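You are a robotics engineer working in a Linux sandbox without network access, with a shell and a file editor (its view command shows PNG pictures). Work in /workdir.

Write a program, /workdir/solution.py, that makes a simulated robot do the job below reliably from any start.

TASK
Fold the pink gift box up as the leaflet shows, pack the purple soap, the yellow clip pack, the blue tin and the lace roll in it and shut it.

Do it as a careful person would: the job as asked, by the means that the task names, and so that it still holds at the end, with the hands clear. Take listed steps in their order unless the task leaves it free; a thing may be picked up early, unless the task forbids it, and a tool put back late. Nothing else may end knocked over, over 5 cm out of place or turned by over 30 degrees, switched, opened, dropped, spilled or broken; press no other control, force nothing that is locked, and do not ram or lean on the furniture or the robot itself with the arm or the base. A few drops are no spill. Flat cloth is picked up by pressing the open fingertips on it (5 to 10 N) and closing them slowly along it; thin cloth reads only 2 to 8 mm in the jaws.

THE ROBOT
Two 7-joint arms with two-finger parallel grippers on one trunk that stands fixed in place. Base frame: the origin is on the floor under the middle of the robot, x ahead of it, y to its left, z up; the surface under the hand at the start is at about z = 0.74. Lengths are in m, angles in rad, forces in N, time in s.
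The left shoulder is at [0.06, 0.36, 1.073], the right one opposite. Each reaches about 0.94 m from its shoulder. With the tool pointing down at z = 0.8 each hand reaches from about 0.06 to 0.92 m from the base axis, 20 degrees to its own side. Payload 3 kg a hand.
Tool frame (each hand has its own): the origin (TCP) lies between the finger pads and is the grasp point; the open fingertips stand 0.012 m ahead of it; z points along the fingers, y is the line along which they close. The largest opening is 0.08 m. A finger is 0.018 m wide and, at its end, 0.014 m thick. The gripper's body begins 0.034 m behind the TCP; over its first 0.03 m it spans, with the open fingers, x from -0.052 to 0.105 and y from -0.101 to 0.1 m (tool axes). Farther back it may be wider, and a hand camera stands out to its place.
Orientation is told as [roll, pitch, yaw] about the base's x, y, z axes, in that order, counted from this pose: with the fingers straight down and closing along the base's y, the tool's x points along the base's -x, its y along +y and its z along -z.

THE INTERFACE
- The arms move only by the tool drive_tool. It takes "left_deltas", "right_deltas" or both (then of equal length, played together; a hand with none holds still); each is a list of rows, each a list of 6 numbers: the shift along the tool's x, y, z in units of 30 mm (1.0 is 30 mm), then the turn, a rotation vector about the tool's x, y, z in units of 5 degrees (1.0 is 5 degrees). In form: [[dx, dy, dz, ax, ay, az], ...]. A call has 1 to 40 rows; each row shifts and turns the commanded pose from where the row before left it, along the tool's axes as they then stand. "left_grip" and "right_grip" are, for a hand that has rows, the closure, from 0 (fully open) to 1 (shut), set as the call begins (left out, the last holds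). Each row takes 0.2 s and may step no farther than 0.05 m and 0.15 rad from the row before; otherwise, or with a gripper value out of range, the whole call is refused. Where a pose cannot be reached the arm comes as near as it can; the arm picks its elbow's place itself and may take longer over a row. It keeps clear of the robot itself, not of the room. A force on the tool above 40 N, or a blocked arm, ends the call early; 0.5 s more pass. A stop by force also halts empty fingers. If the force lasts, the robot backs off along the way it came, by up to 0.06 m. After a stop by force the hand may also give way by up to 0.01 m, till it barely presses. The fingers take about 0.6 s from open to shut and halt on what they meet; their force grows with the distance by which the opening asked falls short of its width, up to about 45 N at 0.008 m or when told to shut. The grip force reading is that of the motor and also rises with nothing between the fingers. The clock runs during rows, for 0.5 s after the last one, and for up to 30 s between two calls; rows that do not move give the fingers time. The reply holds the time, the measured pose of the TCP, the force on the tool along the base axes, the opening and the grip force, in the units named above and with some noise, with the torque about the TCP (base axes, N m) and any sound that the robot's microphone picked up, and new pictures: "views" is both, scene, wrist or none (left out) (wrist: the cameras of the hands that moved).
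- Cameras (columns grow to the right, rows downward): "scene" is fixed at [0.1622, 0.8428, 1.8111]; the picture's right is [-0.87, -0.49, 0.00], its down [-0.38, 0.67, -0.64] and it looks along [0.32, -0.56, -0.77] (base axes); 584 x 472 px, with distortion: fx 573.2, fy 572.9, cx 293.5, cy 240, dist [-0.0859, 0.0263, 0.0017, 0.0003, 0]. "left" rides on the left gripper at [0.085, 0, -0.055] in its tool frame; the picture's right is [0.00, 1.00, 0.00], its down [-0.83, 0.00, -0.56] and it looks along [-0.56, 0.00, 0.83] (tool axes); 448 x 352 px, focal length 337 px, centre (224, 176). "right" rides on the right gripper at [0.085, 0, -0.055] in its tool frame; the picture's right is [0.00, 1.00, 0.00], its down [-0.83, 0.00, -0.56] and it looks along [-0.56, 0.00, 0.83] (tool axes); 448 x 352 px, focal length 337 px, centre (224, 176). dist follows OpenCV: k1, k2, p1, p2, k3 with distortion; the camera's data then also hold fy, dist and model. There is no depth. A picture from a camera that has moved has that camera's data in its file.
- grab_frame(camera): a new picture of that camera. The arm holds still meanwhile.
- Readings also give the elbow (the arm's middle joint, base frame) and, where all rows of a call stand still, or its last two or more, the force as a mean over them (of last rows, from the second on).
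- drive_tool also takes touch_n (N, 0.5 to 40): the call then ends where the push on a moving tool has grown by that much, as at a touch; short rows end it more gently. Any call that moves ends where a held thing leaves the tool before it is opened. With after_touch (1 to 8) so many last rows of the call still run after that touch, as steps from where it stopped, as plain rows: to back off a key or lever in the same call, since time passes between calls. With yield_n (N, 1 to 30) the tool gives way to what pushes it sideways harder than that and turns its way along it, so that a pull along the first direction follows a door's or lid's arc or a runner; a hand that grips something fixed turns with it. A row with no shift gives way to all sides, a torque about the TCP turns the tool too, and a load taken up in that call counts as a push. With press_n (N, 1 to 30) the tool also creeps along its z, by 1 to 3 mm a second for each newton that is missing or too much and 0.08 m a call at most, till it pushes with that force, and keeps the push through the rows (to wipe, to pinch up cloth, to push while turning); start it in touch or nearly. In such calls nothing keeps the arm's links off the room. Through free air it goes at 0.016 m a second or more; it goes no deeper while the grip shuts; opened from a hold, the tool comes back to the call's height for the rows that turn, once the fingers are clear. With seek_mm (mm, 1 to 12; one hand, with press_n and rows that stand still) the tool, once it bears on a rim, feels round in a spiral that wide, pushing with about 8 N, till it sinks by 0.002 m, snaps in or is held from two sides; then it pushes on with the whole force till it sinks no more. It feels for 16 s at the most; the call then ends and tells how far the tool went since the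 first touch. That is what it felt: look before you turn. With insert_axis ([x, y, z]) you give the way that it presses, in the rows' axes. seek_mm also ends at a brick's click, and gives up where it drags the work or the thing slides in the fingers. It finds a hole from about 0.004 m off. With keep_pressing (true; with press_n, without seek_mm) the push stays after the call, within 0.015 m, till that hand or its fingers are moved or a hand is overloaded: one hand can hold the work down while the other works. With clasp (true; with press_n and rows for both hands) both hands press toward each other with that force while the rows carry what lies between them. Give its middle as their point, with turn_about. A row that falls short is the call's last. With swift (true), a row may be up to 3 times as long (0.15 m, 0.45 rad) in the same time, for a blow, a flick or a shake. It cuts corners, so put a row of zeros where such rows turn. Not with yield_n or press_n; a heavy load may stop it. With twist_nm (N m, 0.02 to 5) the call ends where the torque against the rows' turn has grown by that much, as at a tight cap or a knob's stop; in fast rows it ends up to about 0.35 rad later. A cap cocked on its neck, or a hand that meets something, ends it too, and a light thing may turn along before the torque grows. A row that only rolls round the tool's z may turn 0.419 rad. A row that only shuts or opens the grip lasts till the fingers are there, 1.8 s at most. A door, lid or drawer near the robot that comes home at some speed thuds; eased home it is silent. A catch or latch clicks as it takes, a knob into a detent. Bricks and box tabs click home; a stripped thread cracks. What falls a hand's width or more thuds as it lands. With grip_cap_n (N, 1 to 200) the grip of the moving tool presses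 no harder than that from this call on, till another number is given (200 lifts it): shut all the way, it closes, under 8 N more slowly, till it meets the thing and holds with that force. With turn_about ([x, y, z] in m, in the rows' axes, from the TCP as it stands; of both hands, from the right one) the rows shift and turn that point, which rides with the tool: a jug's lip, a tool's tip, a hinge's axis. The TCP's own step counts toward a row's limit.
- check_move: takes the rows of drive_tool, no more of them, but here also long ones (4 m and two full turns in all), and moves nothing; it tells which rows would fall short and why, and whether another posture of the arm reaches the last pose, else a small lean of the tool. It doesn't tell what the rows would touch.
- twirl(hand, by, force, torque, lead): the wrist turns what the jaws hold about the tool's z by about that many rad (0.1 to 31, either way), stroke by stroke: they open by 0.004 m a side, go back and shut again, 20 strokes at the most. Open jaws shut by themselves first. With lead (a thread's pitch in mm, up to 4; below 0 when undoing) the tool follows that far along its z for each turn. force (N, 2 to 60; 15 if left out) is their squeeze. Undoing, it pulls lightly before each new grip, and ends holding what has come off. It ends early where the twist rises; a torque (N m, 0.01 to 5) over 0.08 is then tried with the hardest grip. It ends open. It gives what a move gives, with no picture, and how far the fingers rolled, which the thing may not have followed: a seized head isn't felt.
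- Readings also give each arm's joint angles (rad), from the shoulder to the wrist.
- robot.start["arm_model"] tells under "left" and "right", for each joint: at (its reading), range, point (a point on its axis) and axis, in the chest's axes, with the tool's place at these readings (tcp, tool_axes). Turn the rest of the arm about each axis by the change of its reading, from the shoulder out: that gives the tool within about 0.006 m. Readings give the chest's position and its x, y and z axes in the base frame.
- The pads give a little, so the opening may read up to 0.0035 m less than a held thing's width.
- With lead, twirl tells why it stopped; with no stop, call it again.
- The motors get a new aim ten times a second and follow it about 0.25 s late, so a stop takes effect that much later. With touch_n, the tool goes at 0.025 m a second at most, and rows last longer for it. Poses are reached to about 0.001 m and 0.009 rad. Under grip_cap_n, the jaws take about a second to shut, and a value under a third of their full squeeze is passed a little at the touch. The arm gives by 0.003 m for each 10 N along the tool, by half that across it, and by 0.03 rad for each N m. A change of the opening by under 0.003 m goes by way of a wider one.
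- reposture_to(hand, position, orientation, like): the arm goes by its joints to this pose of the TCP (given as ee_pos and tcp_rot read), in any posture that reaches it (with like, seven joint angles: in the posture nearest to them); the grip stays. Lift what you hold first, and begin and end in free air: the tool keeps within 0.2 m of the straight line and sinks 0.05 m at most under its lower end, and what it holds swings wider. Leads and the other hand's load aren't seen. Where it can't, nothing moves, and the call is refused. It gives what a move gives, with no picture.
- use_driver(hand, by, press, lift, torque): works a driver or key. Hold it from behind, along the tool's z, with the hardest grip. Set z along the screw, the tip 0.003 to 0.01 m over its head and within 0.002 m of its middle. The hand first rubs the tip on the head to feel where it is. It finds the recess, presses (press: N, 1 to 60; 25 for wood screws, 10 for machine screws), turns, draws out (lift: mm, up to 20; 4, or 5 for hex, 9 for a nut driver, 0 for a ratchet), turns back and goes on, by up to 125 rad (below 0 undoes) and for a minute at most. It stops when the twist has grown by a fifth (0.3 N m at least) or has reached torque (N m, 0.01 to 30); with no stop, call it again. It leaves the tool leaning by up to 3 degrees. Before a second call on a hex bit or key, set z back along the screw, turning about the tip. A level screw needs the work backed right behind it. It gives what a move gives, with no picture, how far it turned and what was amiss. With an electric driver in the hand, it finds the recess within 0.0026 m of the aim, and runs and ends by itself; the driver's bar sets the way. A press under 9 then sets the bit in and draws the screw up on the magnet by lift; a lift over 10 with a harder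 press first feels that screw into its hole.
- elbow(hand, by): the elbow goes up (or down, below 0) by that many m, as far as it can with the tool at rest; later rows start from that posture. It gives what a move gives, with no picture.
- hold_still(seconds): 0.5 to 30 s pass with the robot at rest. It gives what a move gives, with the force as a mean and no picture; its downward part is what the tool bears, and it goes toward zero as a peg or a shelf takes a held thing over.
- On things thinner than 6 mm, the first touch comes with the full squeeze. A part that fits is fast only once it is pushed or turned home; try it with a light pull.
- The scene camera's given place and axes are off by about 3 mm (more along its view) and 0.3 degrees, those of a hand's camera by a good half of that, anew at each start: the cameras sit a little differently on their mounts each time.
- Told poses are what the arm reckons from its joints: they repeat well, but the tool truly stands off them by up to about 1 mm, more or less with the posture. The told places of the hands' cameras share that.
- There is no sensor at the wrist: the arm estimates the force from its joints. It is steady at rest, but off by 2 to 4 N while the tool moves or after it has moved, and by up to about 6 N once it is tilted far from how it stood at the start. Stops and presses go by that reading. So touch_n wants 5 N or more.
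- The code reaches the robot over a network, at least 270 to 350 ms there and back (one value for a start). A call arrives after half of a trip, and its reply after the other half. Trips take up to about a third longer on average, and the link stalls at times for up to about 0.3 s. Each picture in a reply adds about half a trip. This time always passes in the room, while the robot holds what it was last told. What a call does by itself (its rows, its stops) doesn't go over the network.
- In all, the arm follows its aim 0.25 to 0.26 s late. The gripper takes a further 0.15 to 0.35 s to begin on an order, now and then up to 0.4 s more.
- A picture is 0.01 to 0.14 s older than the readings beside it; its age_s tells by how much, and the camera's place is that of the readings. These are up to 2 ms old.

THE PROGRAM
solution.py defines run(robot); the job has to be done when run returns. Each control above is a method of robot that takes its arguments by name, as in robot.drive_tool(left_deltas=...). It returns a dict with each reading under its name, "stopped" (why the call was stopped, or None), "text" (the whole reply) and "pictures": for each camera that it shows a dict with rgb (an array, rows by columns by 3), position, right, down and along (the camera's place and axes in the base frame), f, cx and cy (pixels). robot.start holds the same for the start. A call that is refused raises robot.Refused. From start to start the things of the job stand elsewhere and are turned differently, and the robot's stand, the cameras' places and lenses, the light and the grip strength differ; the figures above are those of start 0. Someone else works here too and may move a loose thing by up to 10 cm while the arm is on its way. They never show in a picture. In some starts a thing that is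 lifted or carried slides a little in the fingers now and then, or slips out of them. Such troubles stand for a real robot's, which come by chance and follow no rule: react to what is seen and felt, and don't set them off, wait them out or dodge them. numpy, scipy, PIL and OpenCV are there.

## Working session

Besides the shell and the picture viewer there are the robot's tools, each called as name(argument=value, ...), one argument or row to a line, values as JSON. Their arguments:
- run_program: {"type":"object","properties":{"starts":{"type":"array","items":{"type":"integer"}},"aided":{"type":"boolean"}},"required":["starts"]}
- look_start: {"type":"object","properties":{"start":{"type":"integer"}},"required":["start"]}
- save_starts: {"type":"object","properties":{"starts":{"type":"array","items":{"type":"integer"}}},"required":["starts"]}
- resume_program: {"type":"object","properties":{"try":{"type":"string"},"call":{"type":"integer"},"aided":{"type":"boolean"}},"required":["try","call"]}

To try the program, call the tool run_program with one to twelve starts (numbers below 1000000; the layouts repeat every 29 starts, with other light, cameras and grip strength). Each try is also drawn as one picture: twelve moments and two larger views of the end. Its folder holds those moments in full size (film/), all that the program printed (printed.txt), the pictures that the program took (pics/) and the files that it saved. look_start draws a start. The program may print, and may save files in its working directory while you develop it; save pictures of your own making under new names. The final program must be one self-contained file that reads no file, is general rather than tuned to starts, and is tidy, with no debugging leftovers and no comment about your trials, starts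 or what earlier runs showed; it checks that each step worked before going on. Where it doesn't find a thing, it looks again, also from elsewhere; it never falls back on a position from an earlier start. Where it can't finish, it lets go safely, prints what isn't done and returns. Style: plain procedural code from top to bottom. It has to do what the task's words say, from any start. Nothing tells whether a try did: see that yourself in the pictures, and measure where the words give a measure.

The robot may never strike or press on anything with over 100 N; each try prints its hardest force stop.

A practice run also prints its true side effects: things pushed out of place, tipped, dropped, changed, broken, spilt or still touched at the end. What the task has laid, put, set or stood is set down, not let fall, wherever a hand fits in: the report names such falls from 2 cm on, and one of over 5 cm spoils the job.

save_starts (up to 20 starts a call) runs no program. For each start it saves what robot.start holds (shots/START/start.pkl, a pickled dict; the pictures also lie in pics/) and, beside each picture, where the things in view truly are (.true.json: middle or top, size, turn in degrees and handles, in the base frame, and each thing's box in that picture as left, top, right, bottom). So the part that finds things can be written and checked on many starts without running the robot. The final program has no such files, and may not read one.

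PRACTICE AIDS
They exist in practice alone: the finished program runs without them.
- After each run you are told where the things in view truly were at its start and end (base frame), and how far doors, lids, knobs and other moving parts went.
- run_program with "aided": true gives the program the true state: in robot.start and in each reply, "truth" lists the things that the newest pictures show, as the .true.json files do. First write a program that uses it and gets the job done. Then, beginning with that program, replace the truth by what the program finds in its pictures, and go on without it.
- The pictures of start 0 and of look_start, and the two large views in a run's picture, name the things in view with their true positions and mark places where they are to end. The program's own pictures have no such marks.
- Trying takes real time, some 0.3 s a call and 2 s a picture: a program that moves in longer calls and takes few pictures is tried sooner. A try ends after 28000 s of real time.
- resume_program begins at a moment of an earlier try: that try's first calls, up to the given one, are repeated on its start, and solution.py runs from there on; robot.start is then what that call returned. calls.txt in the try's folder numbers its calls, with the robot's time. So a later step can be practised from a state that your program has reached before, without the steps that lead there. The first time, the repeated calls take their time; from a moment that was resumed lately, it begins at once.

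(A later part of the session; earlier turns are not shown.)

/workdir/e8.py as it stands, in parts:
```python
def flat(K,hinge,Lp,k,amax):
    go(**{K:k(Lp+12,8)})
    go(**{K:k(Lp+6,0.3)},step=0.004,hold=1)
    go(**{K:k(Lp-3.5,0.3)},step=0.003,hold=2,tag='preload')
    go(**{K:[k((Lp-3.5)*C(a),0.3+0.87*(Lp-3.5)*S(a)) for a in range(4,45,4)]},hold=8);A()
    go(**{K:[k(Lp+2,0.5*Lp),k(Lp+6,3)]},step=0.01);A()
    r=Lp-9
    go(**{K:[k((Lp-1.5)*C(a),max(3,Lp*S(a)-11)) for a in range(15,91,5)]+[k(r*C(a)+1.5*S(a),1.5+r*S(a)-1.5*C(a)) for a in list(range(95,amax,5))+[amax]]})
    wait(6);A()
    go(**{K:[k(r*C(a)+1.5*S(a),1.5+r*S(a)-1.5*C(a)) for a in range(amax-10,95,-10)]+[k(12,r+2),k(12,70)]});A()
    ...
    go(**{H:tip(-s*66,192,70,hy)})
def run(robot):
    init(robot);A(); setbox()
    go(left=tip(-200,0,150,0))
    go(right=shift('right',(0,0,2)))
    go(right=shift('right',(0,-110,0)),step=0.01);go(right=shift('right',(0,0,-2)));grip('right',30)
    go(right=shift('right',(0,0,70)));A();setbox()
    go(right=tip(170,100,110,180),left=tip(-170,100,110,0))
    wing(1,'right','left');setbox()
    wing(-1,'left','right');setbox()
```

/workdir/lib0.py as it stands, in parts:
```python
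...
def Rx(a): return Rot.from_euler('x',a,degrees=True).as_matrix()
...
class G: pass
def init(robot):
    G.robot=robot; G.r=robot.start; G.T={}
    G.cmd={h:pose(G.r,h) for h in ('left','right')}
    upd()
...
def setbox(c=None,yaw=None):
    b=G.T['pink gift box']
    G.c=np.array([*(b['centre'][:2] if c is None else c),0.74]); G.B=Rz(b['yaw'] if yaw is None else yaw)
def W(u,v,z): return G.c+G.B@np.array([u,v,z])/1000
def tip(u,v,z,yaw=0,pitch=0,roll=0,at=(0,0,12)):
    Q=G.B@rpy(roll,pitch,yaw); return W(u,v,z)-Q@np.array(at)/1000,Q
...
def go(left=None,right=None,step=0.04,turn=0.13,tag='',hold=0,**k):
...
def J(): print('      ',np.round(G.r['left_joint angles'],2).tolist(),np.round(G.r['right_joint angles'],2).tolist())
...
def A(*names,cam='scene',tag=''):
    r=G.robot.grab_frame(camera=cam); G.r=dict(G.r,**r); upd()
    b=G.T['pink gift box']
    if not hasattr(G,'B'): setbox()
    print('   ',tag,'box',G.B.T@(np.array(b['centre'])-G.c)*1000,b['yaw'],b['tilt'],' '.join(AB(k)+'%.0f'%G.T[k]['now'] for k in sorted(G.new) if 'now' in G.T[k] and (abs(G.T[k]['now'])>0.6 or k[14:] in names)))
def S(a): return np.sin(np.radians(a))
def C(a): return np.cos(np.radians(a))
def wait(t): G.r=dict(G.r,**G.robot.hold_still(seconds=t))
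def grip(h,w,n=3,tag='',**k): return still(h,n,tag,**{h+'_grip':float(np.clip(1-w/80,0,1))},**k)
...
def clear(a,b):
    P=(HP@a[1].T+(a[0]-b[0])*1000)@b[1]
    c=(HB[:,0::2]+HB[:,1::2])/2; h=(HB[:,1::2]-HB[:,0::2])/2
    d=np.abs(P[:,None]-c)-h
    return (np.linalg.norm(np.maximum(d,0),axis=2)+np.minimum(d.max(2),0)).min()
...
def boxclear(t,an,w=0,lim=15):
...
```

```bash
cd /workdir; python3 - <<'EOF'
s=open('e8.py').read()
s=s[:s.index('def run')]
s+='''def run(robot):
    init(robot);A(); setbox()
    K,H='left','right'
    h=lambda z: tip(87.5,185-(z-22)*0.466,z,270,25)
    k=lambda x,z: tip(-25,238.4+14+x,z,0)
    go(left=tip(-120,260,110,0),right=tip(120,160,110,225))
    go(right=h(80),left=k(60,70),right_grip=0.5,left_grip=1)
    go(right=h(22),step=0.02);grip(H,0);A()
    print(clear(h(22),k(-30,12)),clear(h(22),k(40,0)))
    flat(K,238.4,41.6,k,172)
    grip(H,30);go(right=h(80));A()
'''
open('e8.py','w').write(s)
EOF
cat lib0.py e8.py > solution.py; tail -1 runs/034_start2/calls.txt
```

```text
185 380.4 s drive_tool
```

resume_program(
  try="034_start2",
  call=185,
  aided=true,
)

```text
start 2: the program ran to its end; ended at 424 s after 21 calls; force stops 0; side effects: none; picture: runs/035_start2/film.png
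truly, at the start (base frame, m): pink gift box middle [0.531, 0.086, 0.741], turned -102.0 degrees; purple soap middle [0.638, -0.267, 0.757], turned 89.0 degrees; pink gift box inside top [0.533, 0.085, 0.743], turned -102.0 degrees; yellow clip pack middle [0.64, -0.183, 0.756], turned 89.0 degrees; blue tin middle [0.731, -0.184, 0.757], turned 89.0 degrees; lace roll middle [0.729, -0.268, 0.757], turned 89.0 degrees; pink gift box left back ear middle [0.644, 0.18, 0.741], turned to 0.0 degrees (shut 90.0, open 0.0); pink gift box left lid wing middle [0.729, 0.151, 0.741], turned to 0.0 degrees (shut 90.0, open 0.0); pink gift box back wall middle [0.62, 0.067, 0.741], turned to -0.0 degrees (shut 90.0, open 0.0); pink gift box left side middle [0.555, 0.199, 0.741], turned to 0.0 degrees (shut 90.0, open 0.0); pink gift box lid middle [0.704, 0.049, 0.741], turned to -0.0 degrees (shut 90.0, open 0.0); board of goods middle [0.682, -0.226, 0.744], turned 89.0 degrees; pink gift box right side middle [0.507, -0.028, 0.741], turned to 0.0 degrees (shut 90.0, open 0.0); pink gift box lid flap middle [0.784, 0.032, 0.741], turned to 0.0 degrees (shut 90.0, open 0.0); pink gift box left front ear middle [0.465, 0.218, 0.741], turned to -0.0 degrees (shut 90.0, open 0.0); pink gift box right back ear middle [0.596, -0.047, 0.741], turned to 0.0 degrees (shut 90.0, open 0.0)
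truly, at the end (base frame, m): pink gift box middle [0.432, 0.121, 0.742], turned -103.0 degrees; pink gift box inside top [0.434, 0.12, 0.743], turned -103.0 degrees; pink gift box right lid wing middle [0.588, -0.005, 0.76], turned to 89.7 degrees (shut 90.0, open 0.0); pink gift box lid flap middle [0.684, 0.062, 0.746], turned to 14.5 degrees (shut 90.0, open 0.0); pink gift box right back ear middle [0.48, 0.044, 0.766], turned to 88.6 degrees (shut 90.0, open 0.0); pink gift box lid middle [0.605, 0.081, 0.742], turned to -0.2 degrees (shut 90.0, open 0.0); pink gift box back wall middle [0.521, 0.1, 0.742], turned to -0.0 degrees (shut 90.0, open 0.0); pink gift box right side middle [0.411, 0.031, 0.766], turned to 89.8 degrees (shut 90.0, open 0.0); box leaflet middle [0.929, 0.023, 0.873], turned -87.0 degrees; pink gift box wall top middle [0.37, 0.135, 0.791], turned to 80.5 degrees (shut 90.0, open 0.0); pink gift box inner wall middle [0.374, 0.134, 0.768], turned to 98.5 degrees (shut 90.0, open 0.0); pink gift box left side middle [0.453, 0.21, 0.766], turned to 88.7 degrees (shut 90.0, open 0.0); pink gift box front wall middle [0.367, 0.136, 0.766], turned to 89.5 degrees (shut 90.0, open 0.0); pink gift box left front ear middle [0.384, 0.196, 0.767], turned to 89.6 degrees (shut 90.0, open 0.0); small pink lace top middle [0.951, 0.377, 0.771], its own corners (two of the hem, then the upper outer ends) [[0.967, 0.451, 0.75], [1.016, 0.285, 0.742], [0.947, 0.352, 0.741], [0.933, 0.373, 0.741]], the middle of its top edge [1.012, 0.347, 0.742], 15% lying open
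truly, parts that move: pink gift box left back ear turns from 90 (shut) to 0 (open) degrees: 0 at the start, 0 to 88.9 on the way, 88.8 at the end; pink gift box left lid wing turns from 90 (shut) to 0 (open) degrees: 0 at the start, 0 to 156.3 on the way, 92.4 at the end; pink gift box back wall turns from 90 (shut) to 0 (open) degrees: -0 at the start, -0.5 to 0.2 on the way, -0 at the end; pink gift box left side turns from 90 (shut) to 0 (open) degrees: 0 at the start, 0 to 88.7 on the way, 88.7 at the end; pink gift box lid turns from 90 (shut) to 0 (open) degrees: -0 at the start, -0.3 to 0.1 on the way, -0.2 at the end; pink gift box right side turns from 90 (shut) to 0 (open) degrees: 0 at the start, 0 to 90 on the way, 89.8 at the end; pink gift box lid flap turns from 90 (shut) to 0 (open) degrees: 0 at the start, 0 to 14.5 on the way, 14.5 at the end; pink gift box left front ear turns from 90 (shut) to 0 (open) degrees: -0 at the start, -0 to 89.6 on the way, 89.6 at the end
     box [0. 0. 2.] -103.0 0 IW=98 LBE=89 LLW=92 LS=89 RBE=89 RLW=92 RS=90 WT=80
 t=383.1 | l [-120.3  259.6  110.7] F[-2.  -0.6 -2. ] o0.0 | r [119.  159.6 110.2] F[-0.9 -0.   0.5] o0.0
 t=385.4 | l [-24.9 311.9  70.8] F[-1.1  0.7 -0.8] o0.0 | r [ 86.5 157.   80.5] F[-0.3 -0.3  1.4] o40.0
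 t=387.0 | l [-25.3 311.7  70.8] F[-2.1  1.1  0.1] o0.0 | r [ 86.5 184.2  23.1] F[-1.5 -0.5  2.1] o40.0
 t=388.8 | l [-25.2 311.8  70.7] F[-3.2  1.9  0.1] o0.0 | r [ 86.7 184.1  23. ] F[-1.4 -0.2  1.3] o2.8
     box [-1.9 -0.4  2. ] -103.0 0 FW=90 IW=98 LBE=89 LFE=90 LLW=92 LS=89 RBE=89 RLW=90 RS=90 WT=80
-7.500000000000034 8.714284299339042
 t=390.5 | l [-24.9 305.7   8.5] F[-2.1  1.2 -0.3] o0.0 | r [ 86.5 184.   23.2] F[-1.  -0.5  0.8] o2.6
 t=392.2 | l [-24.8 299.9   0.6] F[-1.2 -0.3 -2.6] o0.0 | r [ 86.5 184.5  22.9] F[-0.7 -0.2  1. ] o2.6
preload t=395.2 | l [-25.8 291.    0.9] F[-1.2  2.7 -1.6] o0.0 | r [ 86.7 183.7  22.9] F[-0.1 -2.3  0.7] o2.8
 t=399.8 | l [-27.3 282.1  24.6] F[-4.3 11.7 -3.6] o0.0 | r [ 86.6 180.6  23.4] F[ 1.6 -9.1  2.6] o2.9
     box [10.  -7.9 19. ] -100.0 11 FW=90 IW=98 LFE=90 LS=89 RBE=89 RS=90 WT=80
 t=402.0 | l [-24.2 299.2   3.4] F[-1.1  0.5 -1.9] o0.0 | r [ 86.9 184.6  23. ] F[-0.8 -0.7  1.2] o2.6
     box [-1.2  0.7  2. ] -103.0 0 FW=90 IW=98 LFE=90 LS=89 RBE=89 RS=90 WT=80
 t=409.9 | l [-28.5 221.1  10.3] F[-9.   4.9  3.3] o0.0 | r [ 89.  185.   22.8] F[ 6.8 -2.8  0.4] o2.6
     box [ 2.2 -0.5  2. ] -103.0 0 FW=90 IW=98 LFE=90 LS=89 RBE=89 RS=90 WT=80
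 t=419.9 | l [-24.9 263.7  70.6] F[-1.3  0.7 -1.8] o0.0 | r [ 86.5 184.3  23. ] F[-0.4 -0.3  0. ] o2.6
     box [-1.9 -0.4  2. ] -103.0 0 FW=90 IW=98 LFE=90 LS=89 RBE=89 RS=90 WT=80
 t=422.3 | l [-25.2 263.9  70.4] F[-1.  -0.9 -2.2] o0.0 | r [ 86.7 184.5  22.9] F[-0.3 -0.3  0.2] o29.6
 t=423.6 | l [-25.2 263.8  70.4] F[-0.6  0.8 -0.4] o0.0 | r [ 87.  157.9  81. ] F[-1.2 -0.2 -0.4] o29.6
     box [-1.9 -0.4  2. ] -103.0 0 FW=90 IW=98 LFE=90 LS=89 RBE=89 RS=90 WT=80
```

```bash
cd /workdir; python3 - <<'EOF'
s=open('e8.py').read()
s=s[:s.index('def run')]
s=s.replace('Lp-3.5','Lp-5').replace('hold=8','hold=14')
s+='''def run(robot):
    init(robot);A(); setbox()
    K,H='right','left'
    h=lambda z: tip(0,168,z,90,-25,at=(9,0,12))
    h=lambda z: tip(0,152,z,90,-25,at=(9,0,12))
    k=lambda x,z: tip(45,238.4+9+x,z,270)
    print(clear(h(0),k(-33,9)),clear(h(0),k(40,0)),boxclear(h(0),dict(RS=90,LS=90,RBE=90,LBE=90,RLW=92,LLW=92),60))
    go(left=tip(-150,140,110,45),right=tip(120,260,110,225))
    go(left=h(70),right=k(60,70),right_grip=1,left_grip=0.25)
    go(left=h(8),step=0.02);go(left=h(-3),step=0.004,hold=1);A()
    flat(K,238.4,41.6,k,172)
    go(left=h(80));A()
'''
open('e8.py','w').write(s)
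EOF
cat lib0.py e8.py > solution.py
```

```text
(no output)
```

resume_program(
  try="034_start2",
  call=185,
  aided=true,
)

```text
start 2: the program ran to its end; ended at 423 s after 20 calls; force stops 0; side effects: none; picture: runs/036_start2/film.png
truly, at the start (base frame, m): pink gift box middle [0.531, 0.086, 0.741], turned -102.0 degrees; purple soap middle [0.638, -0.267, 0.757], turned 89.0 degrees; pink gift box inside top [0.533, 0.085, 0.743], turned -102.0 degrees; yellow clip pack middle [0.64, -0.183, 0.756], turned 89.0 degrees; blue tin middle [0.731, -0.184, 0.757], turned 89.0 degrees; lace roll middle [0.729, -0.268, 0.757], turned 89.0 degrees; pink gift box left back ear middle [0.644, 0.18, 0.741], turned to 0.0 degrees (shut 90.0, open 0.0); pink gift box left lid wing middle [0.729, 0.151, 0.741], turned to 0.0 degrees (shut 90.0, open 0.0); pink gift box back wall middle [0.62, 0.067, 0.741], turned to -0.0 degrees (shut 90.0, open 0.0); pink gift box left side middle [0.555, 0.199, 0.741], turned to 0.0 degrees (shut 90.0, open 0.0); pink gift box lid middle [0.704, 0.049, 0.741], turned to -0.0 degrees (shut 90.0, open 0.0); board of goods middle [0.682, -0.226, 0.744], turned 89.0 degrees; pink gift box right side middle [0.507, -0.028, 0.741], turned to 0.0 degrees (shut 90.0, open 0.0); pink gift box lid flap middle [0.784, 0.032, 0.741], turned to 0.0 degrees (shut 90.0, open 0.0); pink gift box left front ear middle [0.465, 0.218, 0.741], turned to -0.0 degrees (shut 90.0, open 0.0); pink gift box right back ear middle [0.596, -0.047, 0.741], turned to 0.0 degrees (shut 90.0, open 0.0)
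truly, at the end (base frame, m): pink gift box middle [0.432, 0.12, 0.742], turned -104.0 degrees; purple soap middle [0.638, -0.267, 0.757], turned 89.0 degrees; pink gift box inside top [0.434, 0.12, 0.743], turned -104.0 degrees; pink gift box lid flap middle [0.683, 0.06, 0.742], turned to 0.1 degrees (shut 90.0, open 0.0); pink gift box lid middle [0.604, 0.079, 0.741], turned to 0.0 degrees (shut 90.0, open 0.0); pink gift box right lid wing middle [0.587, -0.006, 0.76], turned to 92.1 degrees (shut 90.0, open 0.0); pink gift box back wall middle [0.521, 0.099, 0.742], turned to -0.0 degrees (shut 90.0, open 0.0); pink gift box left lid wing middle [0.627, 0.162, 0.76], turned to 92.4 degrees (shut 90.0, open 0.0); pink gift box left back ear middle [0.509, 0.168, 0.767], turned to 88.8 degrees (shut 90.0, open 0.0); pink gift box right back ear middle [0.479, 0.043, 0.766], turned to 88.6 degrees (shut 90.0, open 0.0); pink gift box left side middle [0.453, 0.21, 0.766], turned to 88.7 degrees (shut 90.0, open 0.0); pink gift box right side middle [0.41, 0.031, 0.766], turned to 89.8 degrees (shut 90.0, open 0.0); pink gift box wall top middle [0.37, 0.135, 0.791], turned to 80.5 degrees (shut 90.0, open 0.0); pink gift box inner wall middle [0.374, 0.134, 0.768], turned to 98.5 degrees (shut 90.0, open 0.0); pink gift box front wall middle [0.367, 0.136, 0.766], turned to 89.5 degrees (shut 90.0, open 0.0); box leaflet middle [0.929, 0.023, 0.873], turned -87.0 degrees
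truly, parts that move: pink gift box left back ear turns from 90 (shut) to 0 (open) degrees: 0 at the start, 0 to 88.8 on the way, 88.8 at the end; pink gift box left lid wing turns from 90 (shut) to 0 (open) degrees: 0 at the start, 0 to 92.4 on the way, 92.4 at the end; pink gift box back wall turns from 90 (shut) to 0 (open) degrees: -0 at the start, -0.1 to -0 on the way, -0 at the end; pink gift box left side turns from 90 (shut) to 0 (open) degrees: 0 at the start, 0 to 88.7 on the way, 88.7 at the end; pink gift box lid turns from 90 (shut) to 0 (open) degrees: -0 at the start, -0 to 0.1 on the way, 0 at the end; pink gift box right side turns from 90 (shut) to 0 (open) degrees: 0 at the start, 0 to 89.8 on the way, 89.8 at the end; pink gift box lid flap turns from 90 (shut) to 0 (open) degrees: 0 at the start, 0 to 0.8 on the way, 0.1 at the end; pink gift box left front ear turns from 90 (shut) to 0 (open) degrees: -0 at the start, -0 to -0 on the way, -0 at the end
     box [0. 0. 2.] -103.0 0 IW=98 LBE=89 LLW=92 LS=89 RBE=89 RLW=92 RS=90 WT=80
5.000000000000007 52.44336241076365 {'B': (14, 'cam'), 'L': (-1, 'f'), 'RLW': (13, 'body'), 'LLW': (13, 'body')}
 t=383.2 | l [-150.2  139.4  110.4] F[-1.1  0.8 -2.1] o0.0 | r [119.6 259.4 110.7] F[-0.5 -0.3 -0.3] o0.0
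 t=385.6 | l [ -0.4 159.7  74.2] F[-0.8  1.1 -2.4] o59.8 | r [ 44.7 307.4  70.6] F[-0.4 -0.2  0.4] o0.0
 t=387.3 | l [  0.3 159.6  12. ] F[-1.2  2.  -0.7] o59.8 | r [ 44.5 307.2  70.7] F[-0.3 -0.1  0.1] o0.0
 t=389.0 | l [ -0.1 159.6   6.7] F[-3.4 -2.2 10.9] o59.6 | r [ 44.6 306.9  71. ] F[-0.7 -0.3  0. ] o0.0
     box [0. 0. 1.] -103.0 0 IW=98 LBE=89 LLW=92 LS=89 RBE=89 RLW=92 RS=90
 t=390.6 | l [ -0.1 159.6   6.7] F[-3.6 -3.  12.3] o59.6 | r [ 43.4 300.6   9.6] F[0.4 0.1 1.3] o0.0
 t=392.2 | l [ -0.1 159.6   6.7] F[-3.8 -2.8 10.7] o59.6 | r [ 44.2 294.7   1.1] F[-0.5  0.9  0.8] o0.0
preload t=394.3 | l [  0.2 159.1   6.8] F[-2.7 -3.8 10.2] o59.6 | r [ 46.  287.3   2.3] F[-0.4  8.7 -0.2] o0.0
 t=400.1 | l [  0.3 159.5   6.8] F[-1.2 -3.3  7.1] o59.6 | r [ 44.3 272.6  23.2] F[-0.9 -0.4  0.5] o0.0
     box [-1.  -0.2  2. ] -104.0 0 FW=90 IW=98 LBE=89 LLW=92 LS=89 RBE=89 RLW=92 RS=90 WT=80
 t=402.4 | l [  0.3 159.6   6.8] F[-0.9 -4.4  6.8] o59.6 | r [ 44.2 293.5   4.2] F[ 1.3 -0.1  0.6] o0.0
     box [-1.  -0.2  2. ] -104.0 0 FW=90 IW=98 LBE=89 LLW=92 LS=89 RBE=89 RLW=92 RS=90 WT=80
 t=410.3 | l [  0.3 159.7   6.8] F[-1.9 -2.6  6.8] o59.6 | r [ 44.4 214.9   8.6] F[-0.2 -0.6  0.1] o0.0
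     box [-1.  -0.2  2. ] -104.0 0 FW=90 IW=98 LBE=89 LLW=92 LS=89 RBE=89 RLW=92 RS=90 WT=80
 t=420.1 | l [  0.4 159.8   6.8] F[-2.1 -3.   6.1] o59.6 | r [ 44.8 258.3  70.4] F[-0.1  0.4  1.1] o0.0
     box [-1.  -0.2  2. ] -104.0 0 IW=98 LBE=89 LLW=92 LS=89 RBE=89 RLW=92 RS=90 WT=80
 t=422.0 | l [ -0.8 159.4  84.6] F[-1.4  1.4 -1.9] o59.8 | r [ 44.4 258.7  70.6] F[0.3 0.5 1.1] o0.0
     box [-1.  -0.2  2. ] -104.0 0 FW=90 IW=98 LBE=89 LLW=92 LS=89 RBE=89 RLW=92 RS=90 WT=80
```

```bash
cd /workdir; python3 - <<'EOF'
s=open('e8.py').read()
s=s.replace("k(Lp+6,0.3)","k(Lp+5,-2)").replace("k(Lp-5,0.3)","k(Lp-5,-2.5)").replace("0.3+0.87*(Lp-5)*S(a)","-2+0.92*(Lp-5)*S(a)")
s=s.replace("k(Lp+6,3)]","k(Lp+6,1.5)]").replace("max(3,Lp*S(a)-11)","max(1.5,Lp*S(a)-11)").replace("h(-3)","h(-5)")
open('e8.py','w').write(s)
EOF
cat lib0.py e8.py > solution.py
```

```text
(no output)
```

resume_program(
  try="034_start2",
  call=185,
  aided=true,
)

```text
start 2: the program ran to its end; ended at 424 s after 20 calls; force stops 0; side effects: none; picture: runs/037_start2/film.png
truly, at the start (base frame, m): pink gift box middle [0.531, 0.086, 0.741], turned -102.0 degrees; purple soap middle [0.638, -0.267, 0.757], turned 89.0 degrees; pink gift box inside top [0.533, 0.085, 0.743], turned -102.0 degrees; yellow clip pack middle [0.64, -0.183, 0.756], turned 89.0 degrees; blue tin middle [0.731, -0.184, 0.757], turned 89.0 degrees; lace roll middle [0.729, -0.268, 0.757], turned 89.0 degrees; pink gift box left back ear middle [0.644, 0.18, 0.741], turned to 0.0 degrees (shut 90.0, open 0.0); pink gift box left lid wing middle [0.729, 0.151, 0.741], turned to 0.0 degrees (shut 90.0, open 0.0); pink gift box back wall middle [0.62, 0.067, 0.741], turned to -0.0 degrees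 (shut 90.0, open 0.0); pink gift box left side middle [0.555, 0.199, 0.741], turned to 0.0 degrees (shut 90.0, open 0.0); pink gift box lid middle [0.704, 0.049, 0.741], turned to -0.0 degrees (shut 90.0, open 0.0); board of goods middle [0.682, -0.226, 0.744], turned 89.0 degrees; pink gift box right side middle [0.507, -0.028, 0.741], turned to 0.0 degrees (shut 90.0, open 0.0); pink gift box lid flap middle [0.784, 0.032, 0.741], turned to 0.0 degrees (shut 90.0, open 0.0); pink gift box left front ear middle [0.465, 0.218, 0.741], turned to -0.0 degrees (shut 90.0, open 0.0); pink gift box right back ear middle [0.596, -0.047, 0.741], turned to 0.0 degrees (shut 90.0, open 0.0)
truly, at the end (base frame, m): pink gift box middle [0.431, 0.12, 0.742], turned -104.0 degrees; purple soap middle [0.638, -0.267, 0.757], turned 89.0 degrees; pink gift box inside top [0.433, 0.12, 0.743], turned -104.0 degrees; pink gift box lid flap middle [0.66, 0.065, 0.761], turned to 99.5 degrees (shut 90.0, open 0.0); pink gift box lid middle [0.604, 0.079, 0.742], turned to 0.1 degrees (shut 90.0, open 0.0); pink gift box right lid wing middle [0.586, -0.006, 0.76], turned to 92.1 degrees (shut 90.0, open 0.0); pink gift box back wall middle [0.52, 0.099, 0.742], turned to -0.1 degrees (shut 90.0, open 0.0); pink gift box left lid wing middle [0.627, 0.162, 0.76], turned to 92.4 degrees (shut 90.0, open 0.0); pink gift box left back ear middle [0.509, 0.168, 0.767], turned to 88.8 degrees (shut 90.0, open 0.0); pink gift box right back ear middle [0.478, 0.043, 0.766], turned to 88.6 degrees (shut 90.0, open 0.0); pink gift box left side middle [0.453, 0.21, 0.766], turned to 88.7 degrees (shut 90.0, open 0.0); pink gift box right side middle [0.41, 0.031, 0.766], turned to 89.8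 degrees (shut 90.0, open 0.0); pink gift box wall top middle [0.37, 0.135, 0.791], turned to 80.5 degrees (shut 90.0, open 0.0); pink gift box inner wall middle [0.373, 0.134, 0.768], turned to 98.5 degrees (shut 90.0, open 0.0); pink gift box front wall middle [0.366, 0.136, 0.766], turned to 89.5 degrees (shut 90.0, open 0.0); box leaflet middle [0.929, 0.023, 0.873], turned -87.0 degrees
truly, parts that move: pink gift box left back ear turns from 90 (shut) to 0 (open) degrees: 0 at the start, 0 to 88.8 on the way, 88.8 at the end; pink gift box left lid wing turns from 90 (shut) to 0 (open) degrees: 0 at the start, 0 to 92.4 on the way, 92.4 at the end; pink gift box back wall turns from 90 (shut) to 0 (open) degrees: -0 at the start, -0.1 to -0 on the way, -0.1 at the end; pink gift box left side turns from 90 (shut) to 0 (open) degrees: 0 at the start, 0 to 88.7 on the way, 88.7 at the end; pink gift box lid turns from 90 (shut) to 0 (open) degrees: -0 at the start, -0 to 0.1 on the way, 0.1 at the end; pink gift box right side turns from 90 (shut) to 0 (open) degrees: 0 at the start, 0 to 89.8 on the way, 89.8 at the end; pink gift box lid flap turns from 90 (shut) to 0 (open) degrees: 0 at the start, 0 to 167.5 on the way, 99.5 at the end; pink gift box left front ear turns from 90 (shut) to 0 (open) degrees: -0 at the start, -0 to -0 on the way, -0 at the end
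     box [0. 0. 2.] -103.0 0 IW=98 LBE=89 LLW=92 LS=89 RBE=89 RLW=92 RS=90 WT=80
5.000000000000007 52.44336241076365 {'B': (14, 'cam'), 'L': (-1, 'f'), 'RLW': (13, 'body'), 'LLW': (13, 'body')}
 t=383.1 | l [-150.5  140.3  110.4] F[-1.4  0.7 -2. ] o0.0 | r [119.3 259.6 110.8] F[-0.5 -0.3  0. ] o0.0
 t=386.1 | l [ -1.1 159.3  73.2] F[-1.  -1.  -1.5] o59.8 | r [ 44.4 307.   70.8] F[-0.1 -0.2  0.5] o0.0
 t=387.8 | l [ -1.1 159.6  12.2] F[-0.6  0.4 -1.9] o59.8 | r [ 44.5 307.   71. ] F[-0.3 -0.1  0.2] o0.0
 t=389.7 | l [ -1.1 159.8   6.7] F[-3.  -1.  16.4] o59.8 | r [ 44.6 306.7  71.1] F[-0.4 -0.3  0. ] o0.0
     box [0. 0. 1.] -103.0 0 IW=98 LBE=89 LLW=92 LS=89 RBE=89 RLW=92 RS=90
 t=391.3 | l [ -1.1 159.8   6.7] F[-3.4 -1.5 17. ] o59.8 | r [ 44.1 301.    9.6] F[ 0.2 -0.3  1.6] o0.0
 t=393.1 | l [ -1.1 159.8   6.7] F[-3.2 -1.8 16.5] o59.8 | r [ 44.7 293.7  -0.5] F[-0.8  0.4  0.9] o0.0
preload t=395.2 | l [ -1.  159.    6.5] F[-3.5 -4.9 17.5] o59.8 | r [ 45.6 287.6  -0.6] F[0.9 9.6 1. ] o0.0
 t=400.9 | l [ -0.8 158.7   6.5] F[-4.  -5.7 15.8] o59.8 | r [ 45.9 278.7  25.4] F[1.  9.3 4.3] o0.0
     box [-1.  -0.2  2. ] -104.0 0 FW=90 IW=98 LBE=89 LLW=92 LS=89 LF=36 RBE=89 RLW=92 RS=90 WT=80
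 t=403.0 | l [ -0.9 158.8   6.5] F[-2.9 -5.7 16.1] o59.8 | r [ 43.6 294.1   2.2] F[-0.3 -1.2  2. ] o0.0
     box [-1.  -0.2  2. ] -104.0 0 FW=90 IW=98 LBE=89 LLW=92 LS=89 LF=16 RBE=89 RLW=92 RS=90 WT=80
 t=410.8 | l [ -0.8 159.    6.5] F[-3.7 -5.  14.1] o59.8 | r [ 44.  214.2   9.9] F[-1.2 -1.3  3.6] o0.0
     box [-1.  -0.2  2. ] -104.0 0 FW=90 IW=98 LBE=89 LLW=92 LS=89 LF=168 RBE=89 RLW=92 RS=90 WT=80
 t=420.7 | l [ -0.7 159.1   6.6] F[-4.1 -4.1 13.8] o59.8 | r [ 44.8 258.9  69.9] F[ 0.7 -0.7 -0.5] o0.0
     box [-1.  -0.2  2. ] -104.0 0 IW=98 LBE=89 LLW=92 LS=89 LF=100 RBE=89 RLW=92 RS=90 WT=80
 t=423.3 | l [ -0.3 159.5  84.1] F[ 1.1  0.5 -2.3] o59.8 | r [ 44.5 258.9  70.7] F[1.1 0.2 0.6] o0.0
     box [-0.7 -1.2  2. ] -104.0 0 FW=90 IW=98 LBE=89 LLW=92 LS=89 LF=100 RBE=89 RLW=92 RS=90 WT=80
```

```bash
cd /workdir
cat > e9.py <<'EOF'
def run(robot):
    init(robot);A(); setbox()
    K,H='right','left'
    h=lambda z: tip(-91.5,-25-(z-30)*0.466,z,90,-25)
    k=lambda x,z: tip(-20,66.6+9+x,z,270)
    go(left=h(90),right=k(195,70),right_grip=1,left_grip=0.5)
    go(left=h(30),step=0.02);grip(H,0);A()
    Lp=173.3
    go(right=k(Lp+10,8));go(right=k(Lp+5,0),step=0.004);go(right=k(Lp-3,0),step=0.003,hold=2)
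    arc=lambda a: k((Lp-3)*C(a)+ (4*S(a)),(Lp-3)*S(a)-max(0,a-25)*0.4)
    for a0,a1 in ((0,20),(20,50),(50,90)):
        go(right=[arc(a) for a in range(a0+2,a1+1,2)]);A()
    wait(5);A()
    go(right=[arc(a) for a in range(85,44,-5)]);A()
    go(right=k(Lp,100));A()
    grip(H,30);go(left=h(90));go(left=tip(-150,-100,120,90));A()
EOF
cat lib0.py e9.py > solution.py; tail -1 runs/037_start2/calls.txt
```

```text
205 423.7 s grab_frame
```

resume_program(
  try="037_start2",
  call=205,
  aided=true,
)

```text
start 2: the program ran to its end; ended at 465 s after 24 calls; force stops 0; side effects: none; picture: runs/038_start2/film.png
truly, at the start (base frame, m): pink gift box middle [0.531, 0.086, 0.741], turned -102.0 degrees; purple soap middle [0.638, -0.267, 0.757], turned 89.0 degrees; pink gift box inside top [0.533, 0.085, 0.743], turned -102.0 degrees; yellow clip pack middle [0.64, -0.183, 0.756], turned 89.0 degrees; blue tin middle [0.731, -0.184, 0.757], turned 89.0 degrees; lace roll middle [0.729, -0.268, 0.757], turned 89.0 degrees; pink gift box left back ear middle [0.644, 0.18, 0.741], turned to 0.0 degrees (shut 90.0, open 0.0); pink gift box left lid wing middle [0.729, 0.151, 0.741], turned to 0.0 degrees (shut 90.0, open 0.0); pink gift box back wall middle [0.62, 0.067, 0.741], turned to -0.0 degrees (shut 90.0, open 0.0); pink gift box left side middle [0.555, 0.199, 0.741], turned to 0.0 degrees (shut 90.0, open 0.0); pink gift box lid middle [0.704, 0.049, 0.741], turned to -0.0 degrees (shut 90.0, open 0.0); board of goods middle [0.682, -0.226, 0.744], turned 89.0 degrees; pink gift box right side middle [0.507, -0.028, 0.741], turned to 0.0 degrees (shut 90.0, open 0.0); pink gift box lid flap middle [0.784, 0.032, 0.741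], turned to 0.0 degrees (shut 90.0, open 0.0); pink gift box left front ear middle [0.465, 0.218, 0.741], turned to -0.0 degrees (shut 90.0, open 0.0); pink gift box right back ear middle [0.596, -0.047, 0.741], turned to 0.0 degrees (shut 90.0, open 0.0)
truly, at the end (base frame, m): pink gift box middle [0.432, 0.12, 0.741], turned -104.0 degrees; lace roll middle [0.729, -0.268, 0.757], turned 89.0 degrees; pink gift box lid flap middle [0.636, 0.071, 0.822], turned to 99.1 degrees (shut 90.0, open 0.0); pink gift box lid middle [0.596, 0.081, 0.776], turned to 24.5 degrees (shut 90.0, open 0.0); pink gift box left lid wing middle [0.61, 0.166, 0.793], turned to 92.4 degrees (shut 90.0, open 0.0); pink gift box left side middle [0.453, 0.209, 0.766], turned to 90.4 degrees (shut 90.0, open 0.0); pink gift box wall top middle [0.37, 0.135, 0.791], turned to 80.5 degrees (shut 90.0, open 0.0); pink gift box front wall middle [0.367, 0.136, 0.766], turned to 89.5 degrees (shut 90.0, open 0.0); pink gift box back wall middle [0.52, 0.099, 0.744], turned to 4.8 degrees (shut 90.0, open 0.0); pink gift box left back ear middle [0.508, 0.167, 0.766], turned to 88.8 degrees (shut 90.0, open 0.0); pink gift box right back ear middle [0.479, 0.043, 0.766], turned to 88.6 degrees (shut 90.0, open 0.0); box leaflet middle [0.929, 0.023, 0.873], turned -87.0 degrees; board of goods middle [0.682, -0.226, 0.744], turned 89.0 degrees; small pink lace top middle [0.951, 0.377, 0.771], its own corners (two of the hem, then the upper outer ends) [[0.967, 0.451, 0.75], [1.016, 0.285, 0.742], [0.947, 0.352, 0.741], [0.933, 0.373, 0.741]], the middle of its top edge [1.012, 0.347, 0.742], 15% lying open
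truly, parts that move: pink gift box left back ear turns from 90 (shut) to 0 (open) degrees: 0 at the start, 0 to 88.8 on the way, 88.8 at the end; pink gift box left lid wing turns from 90 (shut) to 0 (open) degrees: 0 at the start, 0 to 92.4 on the way, 92.4 at the end; pink gift box back wall turns from 90 (shut) to 0 (open) degrees: -0 at the start, -0.1 to 23.2 on the way, 4.8 at the end; pink gift box left side turns from 90 (shut) to 0 (open) degrees: 0 at the start, 0 to 90.4 on the way, 90.4 at the end; pink gift box lid turns from 90 (shut) to 0 (open) degrees: -0 at the start, -0 to 32.8 on the way, 24.5 at the end; pink gift box right side turns from 90 (shut) to 0 (open) degrees: 0 at the start, 0 to 89.8 on the way, 89.8 at the end; pink gift box lid flap turns from 90 (shut) to 0 (open) degrees: 0 at the start, 0 to 167.5 on the way, 99.1 at the end; pink gift box left front ear turns from 90 (shut) to 0 (open) degrees: -0 at the start, -0 to -0 on the way, -0 at the end
     box [0. 0. 2.] -104.0 0 FW=90 IW=98 LBE=89 LLW=92 LS=89 LF=100 RBE=89 RLW=92 RS=90 WT=80
 t=426.4 | l [-91.2 -52.8  90.6] F[ 0.7  1.  -1.6] o39.7 | r [-20.  271.3  69.9] F[ 0.7 -0.4  0.9] o0.0
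 t=428.0 | l [-91.1 -26.6  35.9] F[-0.6  0.6 -1. ] o39.7 | r [-20.2 270.7  70.9] F[-0.3 -1.   1. ] o0.0
 t=430.2 | l [-91.  -26.6  36.1] F[-0.3  1.9 -0.6] o2.5 | r [-20.3 270.7  70.8] F[-0.6 -0.2  1. ] o0.0
     box [1.  0.2 2. ] -103.0 0 FW=90 LBE=89 LLW=92 LS=89 LF=99 RBE=89 RLW=92
 t=431.9 | l [-91.  -26.8  36.1] F[ 0.   0.4 -1.5] o2.4 | r [-20.7 259.2   9.4] F[0.6 0.4 1.9] o0.0
 t=433.4 | l [-91.  -26.6  36.1] F[-0.5 -0.5 -1.7] o2.4 | r [-20.2 254.5   0.2] F[-0.2  0.   1.4] o0.0
 t=435.2 | l [-91.  -27.6  36.4] F[-1.4 -1.9  0.5] o2.4 | r [-19.8 247.7   0.7] F[-0.   2.6  0.4] o0.0
 t=438.0 | l [-91.  -26.9  36.5] F[-2.5 -1.3 -3.1] o2.4 | r [-20.2 237.4  58.3] F[0.2 0.6 1.9] o0.0
     box [0. 0. 2.] -104.0 0 BW=12 FW=90 LBE=89 LLW=92 LS=90 L=10 LF=99 RBE=89 RLW=92
 t=442.3 | l [-90.9 -27.6  36.3] F[-1.6 -3.3 -1.5] o2.5 | r [-19.9 188.9 121.6] F[0.1 4.1 2.4] o0.0
     box [ 0.2 -1.   2. ] -104.0 0 BW=23 FW=90 LBE=89 LLW=92 LS=90 L=33 LF=99 RBE=89 RLW=92
 t=447.6 | l [-90.9 -27.   36.3] F[-0.9  1.3 -1.6] o2.4 | r [-20.4  79.5 144.2] F[-0.3  0.2  1.3] o0.0
     box [0. 0. 2.] -104.0 0 BW=5 FW=90 LBE=89 LLW=92 LS=90 L=24 LF=99 RBE=89 RLW=92
     box [0. 0. 2.] -104.0 0 BW=5 FW=90 LBE=89 LLW=92 LS=90 L=24 LF=99 RBE=89 RLW=92
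 t=457.0 | l [-90.7 -27.   36.3] F[-1.1  1.3 -1.2] o2.4 | r [-20.4 198.4 112.3] F[ 0.5 -0.5  1. ] o0.0
     box [0. 0. 2.] -104.0 0 BW=5 FW=90 LBE=89 LLW=92 LS=90 L=24 LF=99 RBE=89 RLW=92
 t=458.7 | l [-90.7 -26.9  36.3] F[0.1 0.5 1.9] o2.4 | r [-20.1 248.8  99.7] F[-1.1 -0.1  1.8] o0.0
     box [0. 0. 2.] -104.0 0 BW=5 FW=90 LBE=89 LLW=92 LS=90 L=24 LF=99 RBE=89 RLW=92
 t=461.1 | l [-90.9 -27.   36.3] F[ 0.2 -1.5 -2.6] o30.4 | r [-19.8 248.6  99.5] F[-0.5  0.7  0.9] o0.0
 t=462.9 | l [-91.5 -54.4  96.2] F[-0.6  1.6 -3.8] o30.4 | r [-19.5 248.9  99.4] F[-0.8 -0.2  1.3] o0.0
 t=464.8 | l [-149.9 -101.7  127. ] F[-0.7  1.5 -1.4] o30.4 | r [-19.9 248.4  99.6] F[-0.3 -1.   0.9] o0.0
     box [-0.2  1.   1. ] -104.0 0 BW=5 FW=90 LBE=89 LLW=92 LS=90 L=24 LF=99 RBE=89 RLW=92 WT=80
```

```bash
cd /workdir; cat > e9.py <<'EOF'
def about(t,v,z,a):
    c=W(0,v,z); R=G.B@Rx(a)@G.B.T
    return c+R@(t[0]-c),R@t[1]
def run(robot):
    init(robot);A(); setbox()
    K,H='right','left'
    h=lambda z: tip(-91.5,-30-(z-28)*0.7,z,90,-35)
    k=lambda z: tip(87.5,187+(z-22)*0.53,z,270,-28)
    print([round(clear(h(28),about(k(22),66.6,1.5,a))) for a in (0,50,70,90)])
    go(left=h(80),right=k(80),right_grip=0.5,left_grip=0.5)
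    go(left=h(28),right=k(22),step=0.02);go(left=h(28),right=k(22),left_grip=1,right_grip=1,hold=4);A()
    for a0,a1 in ((0,30),(30,60),(60,90)):
        go(right=[about(k(22),66.6,1.5,a) for a in range(a0+3,a1+1,3)]);A();J()
    wait(5);A()
    go(right=[about(k(22),66.6,1.5,a) for a in range(87,53,-3)]);A()
    go(left=h(28),right=about(k(22),66.6,1.5,54),left_grip=0.6,right_grip=0.6,hold=3);A()
    go(right=about(k(80),66.6,1.5,54),left=h(80));A()
    go(left=tip(-150,-100,150,90),right=tip(200,100,220,270));A()
EOF
cat lib0.py e9.py > solution.py
```

```text
(no output)
```

resume_program(
  try="037_start2",
  call=205,
  aided=true,
)

```text
start 2: the program ran to its end; ended at 460 s after 20 calls; force stops 0; side effects: none; picture: runs/039_start2/film.png
truly, at the start (base frame, m): pink gift box middle [0.531, 0.086, 0.741], turned -102.0 degrees; purple soap middle [0.638, -0.267, 0.757], turned 89.0 degrees; pink gift box inside top [0.533, 0.085, 0.743], turned -102.0 degrees; yellow clip pack middle [0.64, -0.183, 0.756], turned 89.0 degrees; blue tin middle [0.731, -0.184, 0.757], turned 89.0 degrees; lace roll middle [0.729, -0.268, 0.757], turned 89.0 degrees; pink gift box left back ear middle [0.644, 0.18, 0.741], turned to 0.0 degrees (shut 90.0, open 0.0); pink gift box left lid wing middle [0.729, 0.151, 0.741], turned to 0.0 degrees (shut 90.0, open 0.0); pink gift box back wall middle [0.62, 0.067, 0.741], turned to -0.0 degrees (shut 90.0, open 0.0); pink gift box left side middle [0.555, 0.199, 0.741], turned to 0.0 degrees (shut 90.0, open 0.0); pink gift box lid middle [0.704, 0.049, 0.741], turned to -0.0 degrees (shut 90.0, open 0.0); board of goods middle [0.682, -0.226, 0.744], turned 89.0 degrees; pink gift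 box right side middle [0.507, -0.028, 0.741], turned to 0.0 degrees (shut 90.0, open 0.0); pink gift box lid flap middle [0.784, 0.032, 0.741], turned to 0.0 degrees (shut 90.0, open 0.0); pink gift box left front ear middle [0.465, 0.218, 0.741], turned to -0.0 degrees (shut 90.0, open 0.0); pink gift box right back ear middle [0.596, -0.047, 0.741], turned to 0.0 degrees (shut 90.0, open 0.0)
truly, at the end (base frame, m): pink gift box middle [0.431, 0.12, 0.741], turned -104.0 degrees; pink gift box inside top [0.432, 0.12, 0.743], turned -104.0 degrees; blue tin middle [0.731, -0.184, 0.757], turned 89.0 degrees; pink gift box right lid wing middle [0.543, 0.003, 0.832], turned to 90.3 degrees (shut 90.0, open 0.0); pink gift box wall top middle [0.369, 0.135, 0.791], turned to 80.5 degrees (shut 90.0, open 0.0); pink gift box front wall middle [0.366, 0.136, 0.766], turned to 89.5 degrees (shut 90.0, open 0.0); pink gift box inner wall middle [0.373, 0.134, 0.768], turned to 98.5 degrees (shut 90.0, open 0.0); pink gift box lid flap middle [0.602, 0.078, 0.871], turned to 99.4 degrees (shut 90.0, open 0.0); pink gift box left back ear middle [0.508, 0.167, 0.766], turned to 89.4 degrees (shut 90.0, open 0.0); pink gift box right back ear middle [0.477, 0.043, 0.766], turned to 89.0 degrees (shut 90.0, open 0.0); pink gift box lid middle [0.574, 0.085, 0.817], turned to 0.6 degrees (shut 90.0, open 0.0); pink gift box right side middle [0.409, 0.031, 0.766], turned to 89.7 degrees (shut 90.0, open 0.0); pink gift box back wall middle [0.513, 0.1, 0.758], turned to 42.4 degrees (shut 90.0, open 0.0); pink gift box left lid wing middle [0.585, 0.171, 0.832], turned to 92.4 degrees (shut 90.0, open 0.0); board of goods middle [0.682, -0.226, 0.744], turned 89.0 degrees
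truly, parts that move: pink gift box left back ear turns from 90 (shut) to 0 (open) degrees: 0 at the start, 0 to 89.4 on the way, 89.4 at the end; pink gift box left lid wing turns from 90 (shut) to 0 (open) degrees: 0 at the start, 0 to 92.4 on the way, 92.4 at the end; pink gift box back wall turns from 90 (shut) to 0 (open) degrees: -0 at the start, -0.1 to 87 on the way, 42.4 at the end; pink gift box left side turns from 90 (shut) to 0 (open) degrees: 0 at the start, 0 to 91.6 on the way, 90.2 at the end; pink gift box lid turns from 90 (shut) to 0 (open) degrees: -0 at the start, -0.1 to 10.2 on the way, 0.6 at the end; pink gift box right side turns from 90 (shut) to 0 (open) degrees: 0 at the start, 0 to 89.8 on the way, 89.7 at the end; pink gift box lid flap turns from 90 (shut) to 0 (open) degrees: 0 at the start, 0 to 99.5 on the way, 99.4 at the end; pink gift box left front ear turns from 90 (shut) to 0 (open) degrees: -0 at the start, -0 to -0 on the way, -0 at the end
28.6] F[-4.7 -2.4  3.1] o2.6 | r [ 87.6 161.2  79.2] F[ 2.3  2.8 -0.4] o2.8
     box [ 0.5 -1.9  5. ] -105.0 2 BW=20 LBE=89 LLW=92 LS=92 L=10 LF=99 RBE=89 RLW=88 RS=90
       [-1.21, 0.96, 1.12, 2.76, -2.58, 0.8, 1.82] [0.07, 0.64, 0.57, 1.95, -0.58, 0.68, -1.91]
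 t=439.8 | l [-91.7 -31.4  28.3] F[-2.2 -1.2 -1.2] o2.6 | r [ 87.7 109.1 115.4] F[2.1 3.5 1.5] o2.8
     box [ 0.5 -1.9  3. ] -105.0 1 BW=54 LBE=89 LLW=92 LS=91 L=6 LF=99 RBE=89 RLW=89 RS=90
       [-1.2, 0.96, 1.12, 2.76, -2.56, 0.8, 1.81] [0.44, 0.39, 0.3, 2.18, -1.24, 0.6, -1.12]
 t=443.0 | l [-91.6 -30.8  28.3] F[-2.  -2.4  2. ] o2.6 | r [ 88.1  46.6 120.8] F[2.  2.3 3.7] o2.8
     box [ 0.2 -1.   2. ] -104.0 0 BW=87 LBE=89 LLW=92 LS=90 L=4 LF=99 RBE=89 RLW=90 RS=90
       [-1.2, 0.96, 1.12, 2.76, -2.56, 0.81, 1.81] [0.74, 0.4, 0.3, 2.29, -1.66, 1.1, -0.54]
     box [ 0.2 -1.   1. ] -104.0 0 BW=87 LBE=89 LLW=92 LS=90 L=4 LF=99 RBE=89 RLW=90 RS=90
 t=453.2 | l [-91.5 -30.7  28.4] F[-2.6 -2.5 -0.4] o2.6 | r [ 87.6 120.8 109.4] F[1.7 0.3 2.1] o2.6
     box [0. 0. 1.] -104.0 0 BW=52 LBE=89 LLW=92 LS=90 L=3 LF=99 RBE=89 RLW=90 RS=90
 t=455.7 | l [-90.8 -30.   28.3] F[ 0.1 -2.1 -2.6] o31.7 | r [ 87.3 120.2 109.1] F[-0.9 -0.   1.9] o31.6
     box [0. 0. 1.] -104.0 0 BW=42 LBE=89 LLW=92 LS=90 LF=99 RBE=89 RLW=90 RS=90
 t=457.6 | l [-91.7 -66.6  80.3] F[-1.6 -0.6 -0.9] o31.7 | r [ 86.8  91.3 168.5] F[-1.  -1.2  1.6] o31.6
     box [0. 0. 1.] -104.0 0 BW=42 LBE=89 LLW=92 LS=90 LF=99 RBE=89 RLW=90 RS=90
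 t=459.9 | l [-109.8  -76.5  102.1] F[-1.3  0.9 -3.4] o31.7 | r [132.1  94.5 187.7] F[-0.7 -0.2  0.5] o31.6
SHORT left time: 459.9
left_ee_pos: [0.3786, 0.2462, 0.8531]
left_tcp_rot: [0.0, -0.421, -0.239]
left_wrist_force: [1.2, 1.0, -3.4]
left_ft_torque: [-0.22, -0.09, -0.16]
left_opening: 0.0317
left_grasp_force: 0.1
left_joint angles: [-1.578, 0.295, 1.604, 2.843, -2.098, 0.215, 1.798]
left_elbow: [0.1419, 0.45, 1.376]
left hand out of reach, approached as far as the arm can: row 2 (row 2: the arm would meet the robot's body; short by 0.009 m and 0.052 rad)
right_ee_pos: [0.4875, -0.0304, 0.9393]
right_tcp_rot: [-0.011, 0.274, 2.899]
right_wrist_force: [0.0, 0.7, 0.5]
right_ft_torque: [-0.14, -0.1, 0.19]
right_opening: 0.0316
right_grasp_force: 0.0
right_joint angles: [0.199, 0.127, 0.482, 2.344, -0.517, 0.567, -1.805]
right_elbow: [0.1629, -0.3, 1.377]
left joints allow a turn about the tool's z of: [6.283, 0.0]
right joints allow a turn about the tool's z of: [3.84, -2.094]
chest position: [0.0, -0.
```

```bash
cd /workdir
tail -4 runs/039_start2/calls.txt; cat > e10.py <<'EOF'
def run(robot):
    init(robot);A(); setbox()
    K,H='right','left'
    go(right=tip(100,120,220,270),left=tip(-200,0,150,45))
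    k=lambda v,z: tip(0,v+9,z,270)
    go(right=[k(215,200),k(215,88)],right_grip=1);A()
    P=[k(66.6+174.5*C(a)+1.5*S(a),1.5+173*S(a)-np.interp(a,(43,90),(33,10))) for a in range(43,89,3)]
    go(right=P);A()
    q=lambda a,r: k(66.6+r*C(a)+1.5*S(a),50.5+r*S(a)-1.5*C(a))
    for a0,a1 in ((90,120),(120,150),(150,165),(165,174),(174,180)):
        go(right=[q(a,np.interp(a,(90,180),(112,100))) for a in range(a0+3,a1+1,3)]);A()
    go(right=k(-33,48),step=0.002,hold=2);A()
    wait(6);A(cam='scene')
    go(right=k(-33,60),step=0.002);A()
    go(right=k(-33,180),step=0.01);A()
    wait(5);A()
    go(right=tip(130,0,120,180,-20),right_grip=0);A(cam='right')
EOF
cat lib0.py e10.py > solution.py
```

```text
222 456.1 s grab_frame
223 457.6 s drive_tool
224 457.9 s grab_frame
225 459.9 s drive_tool
```

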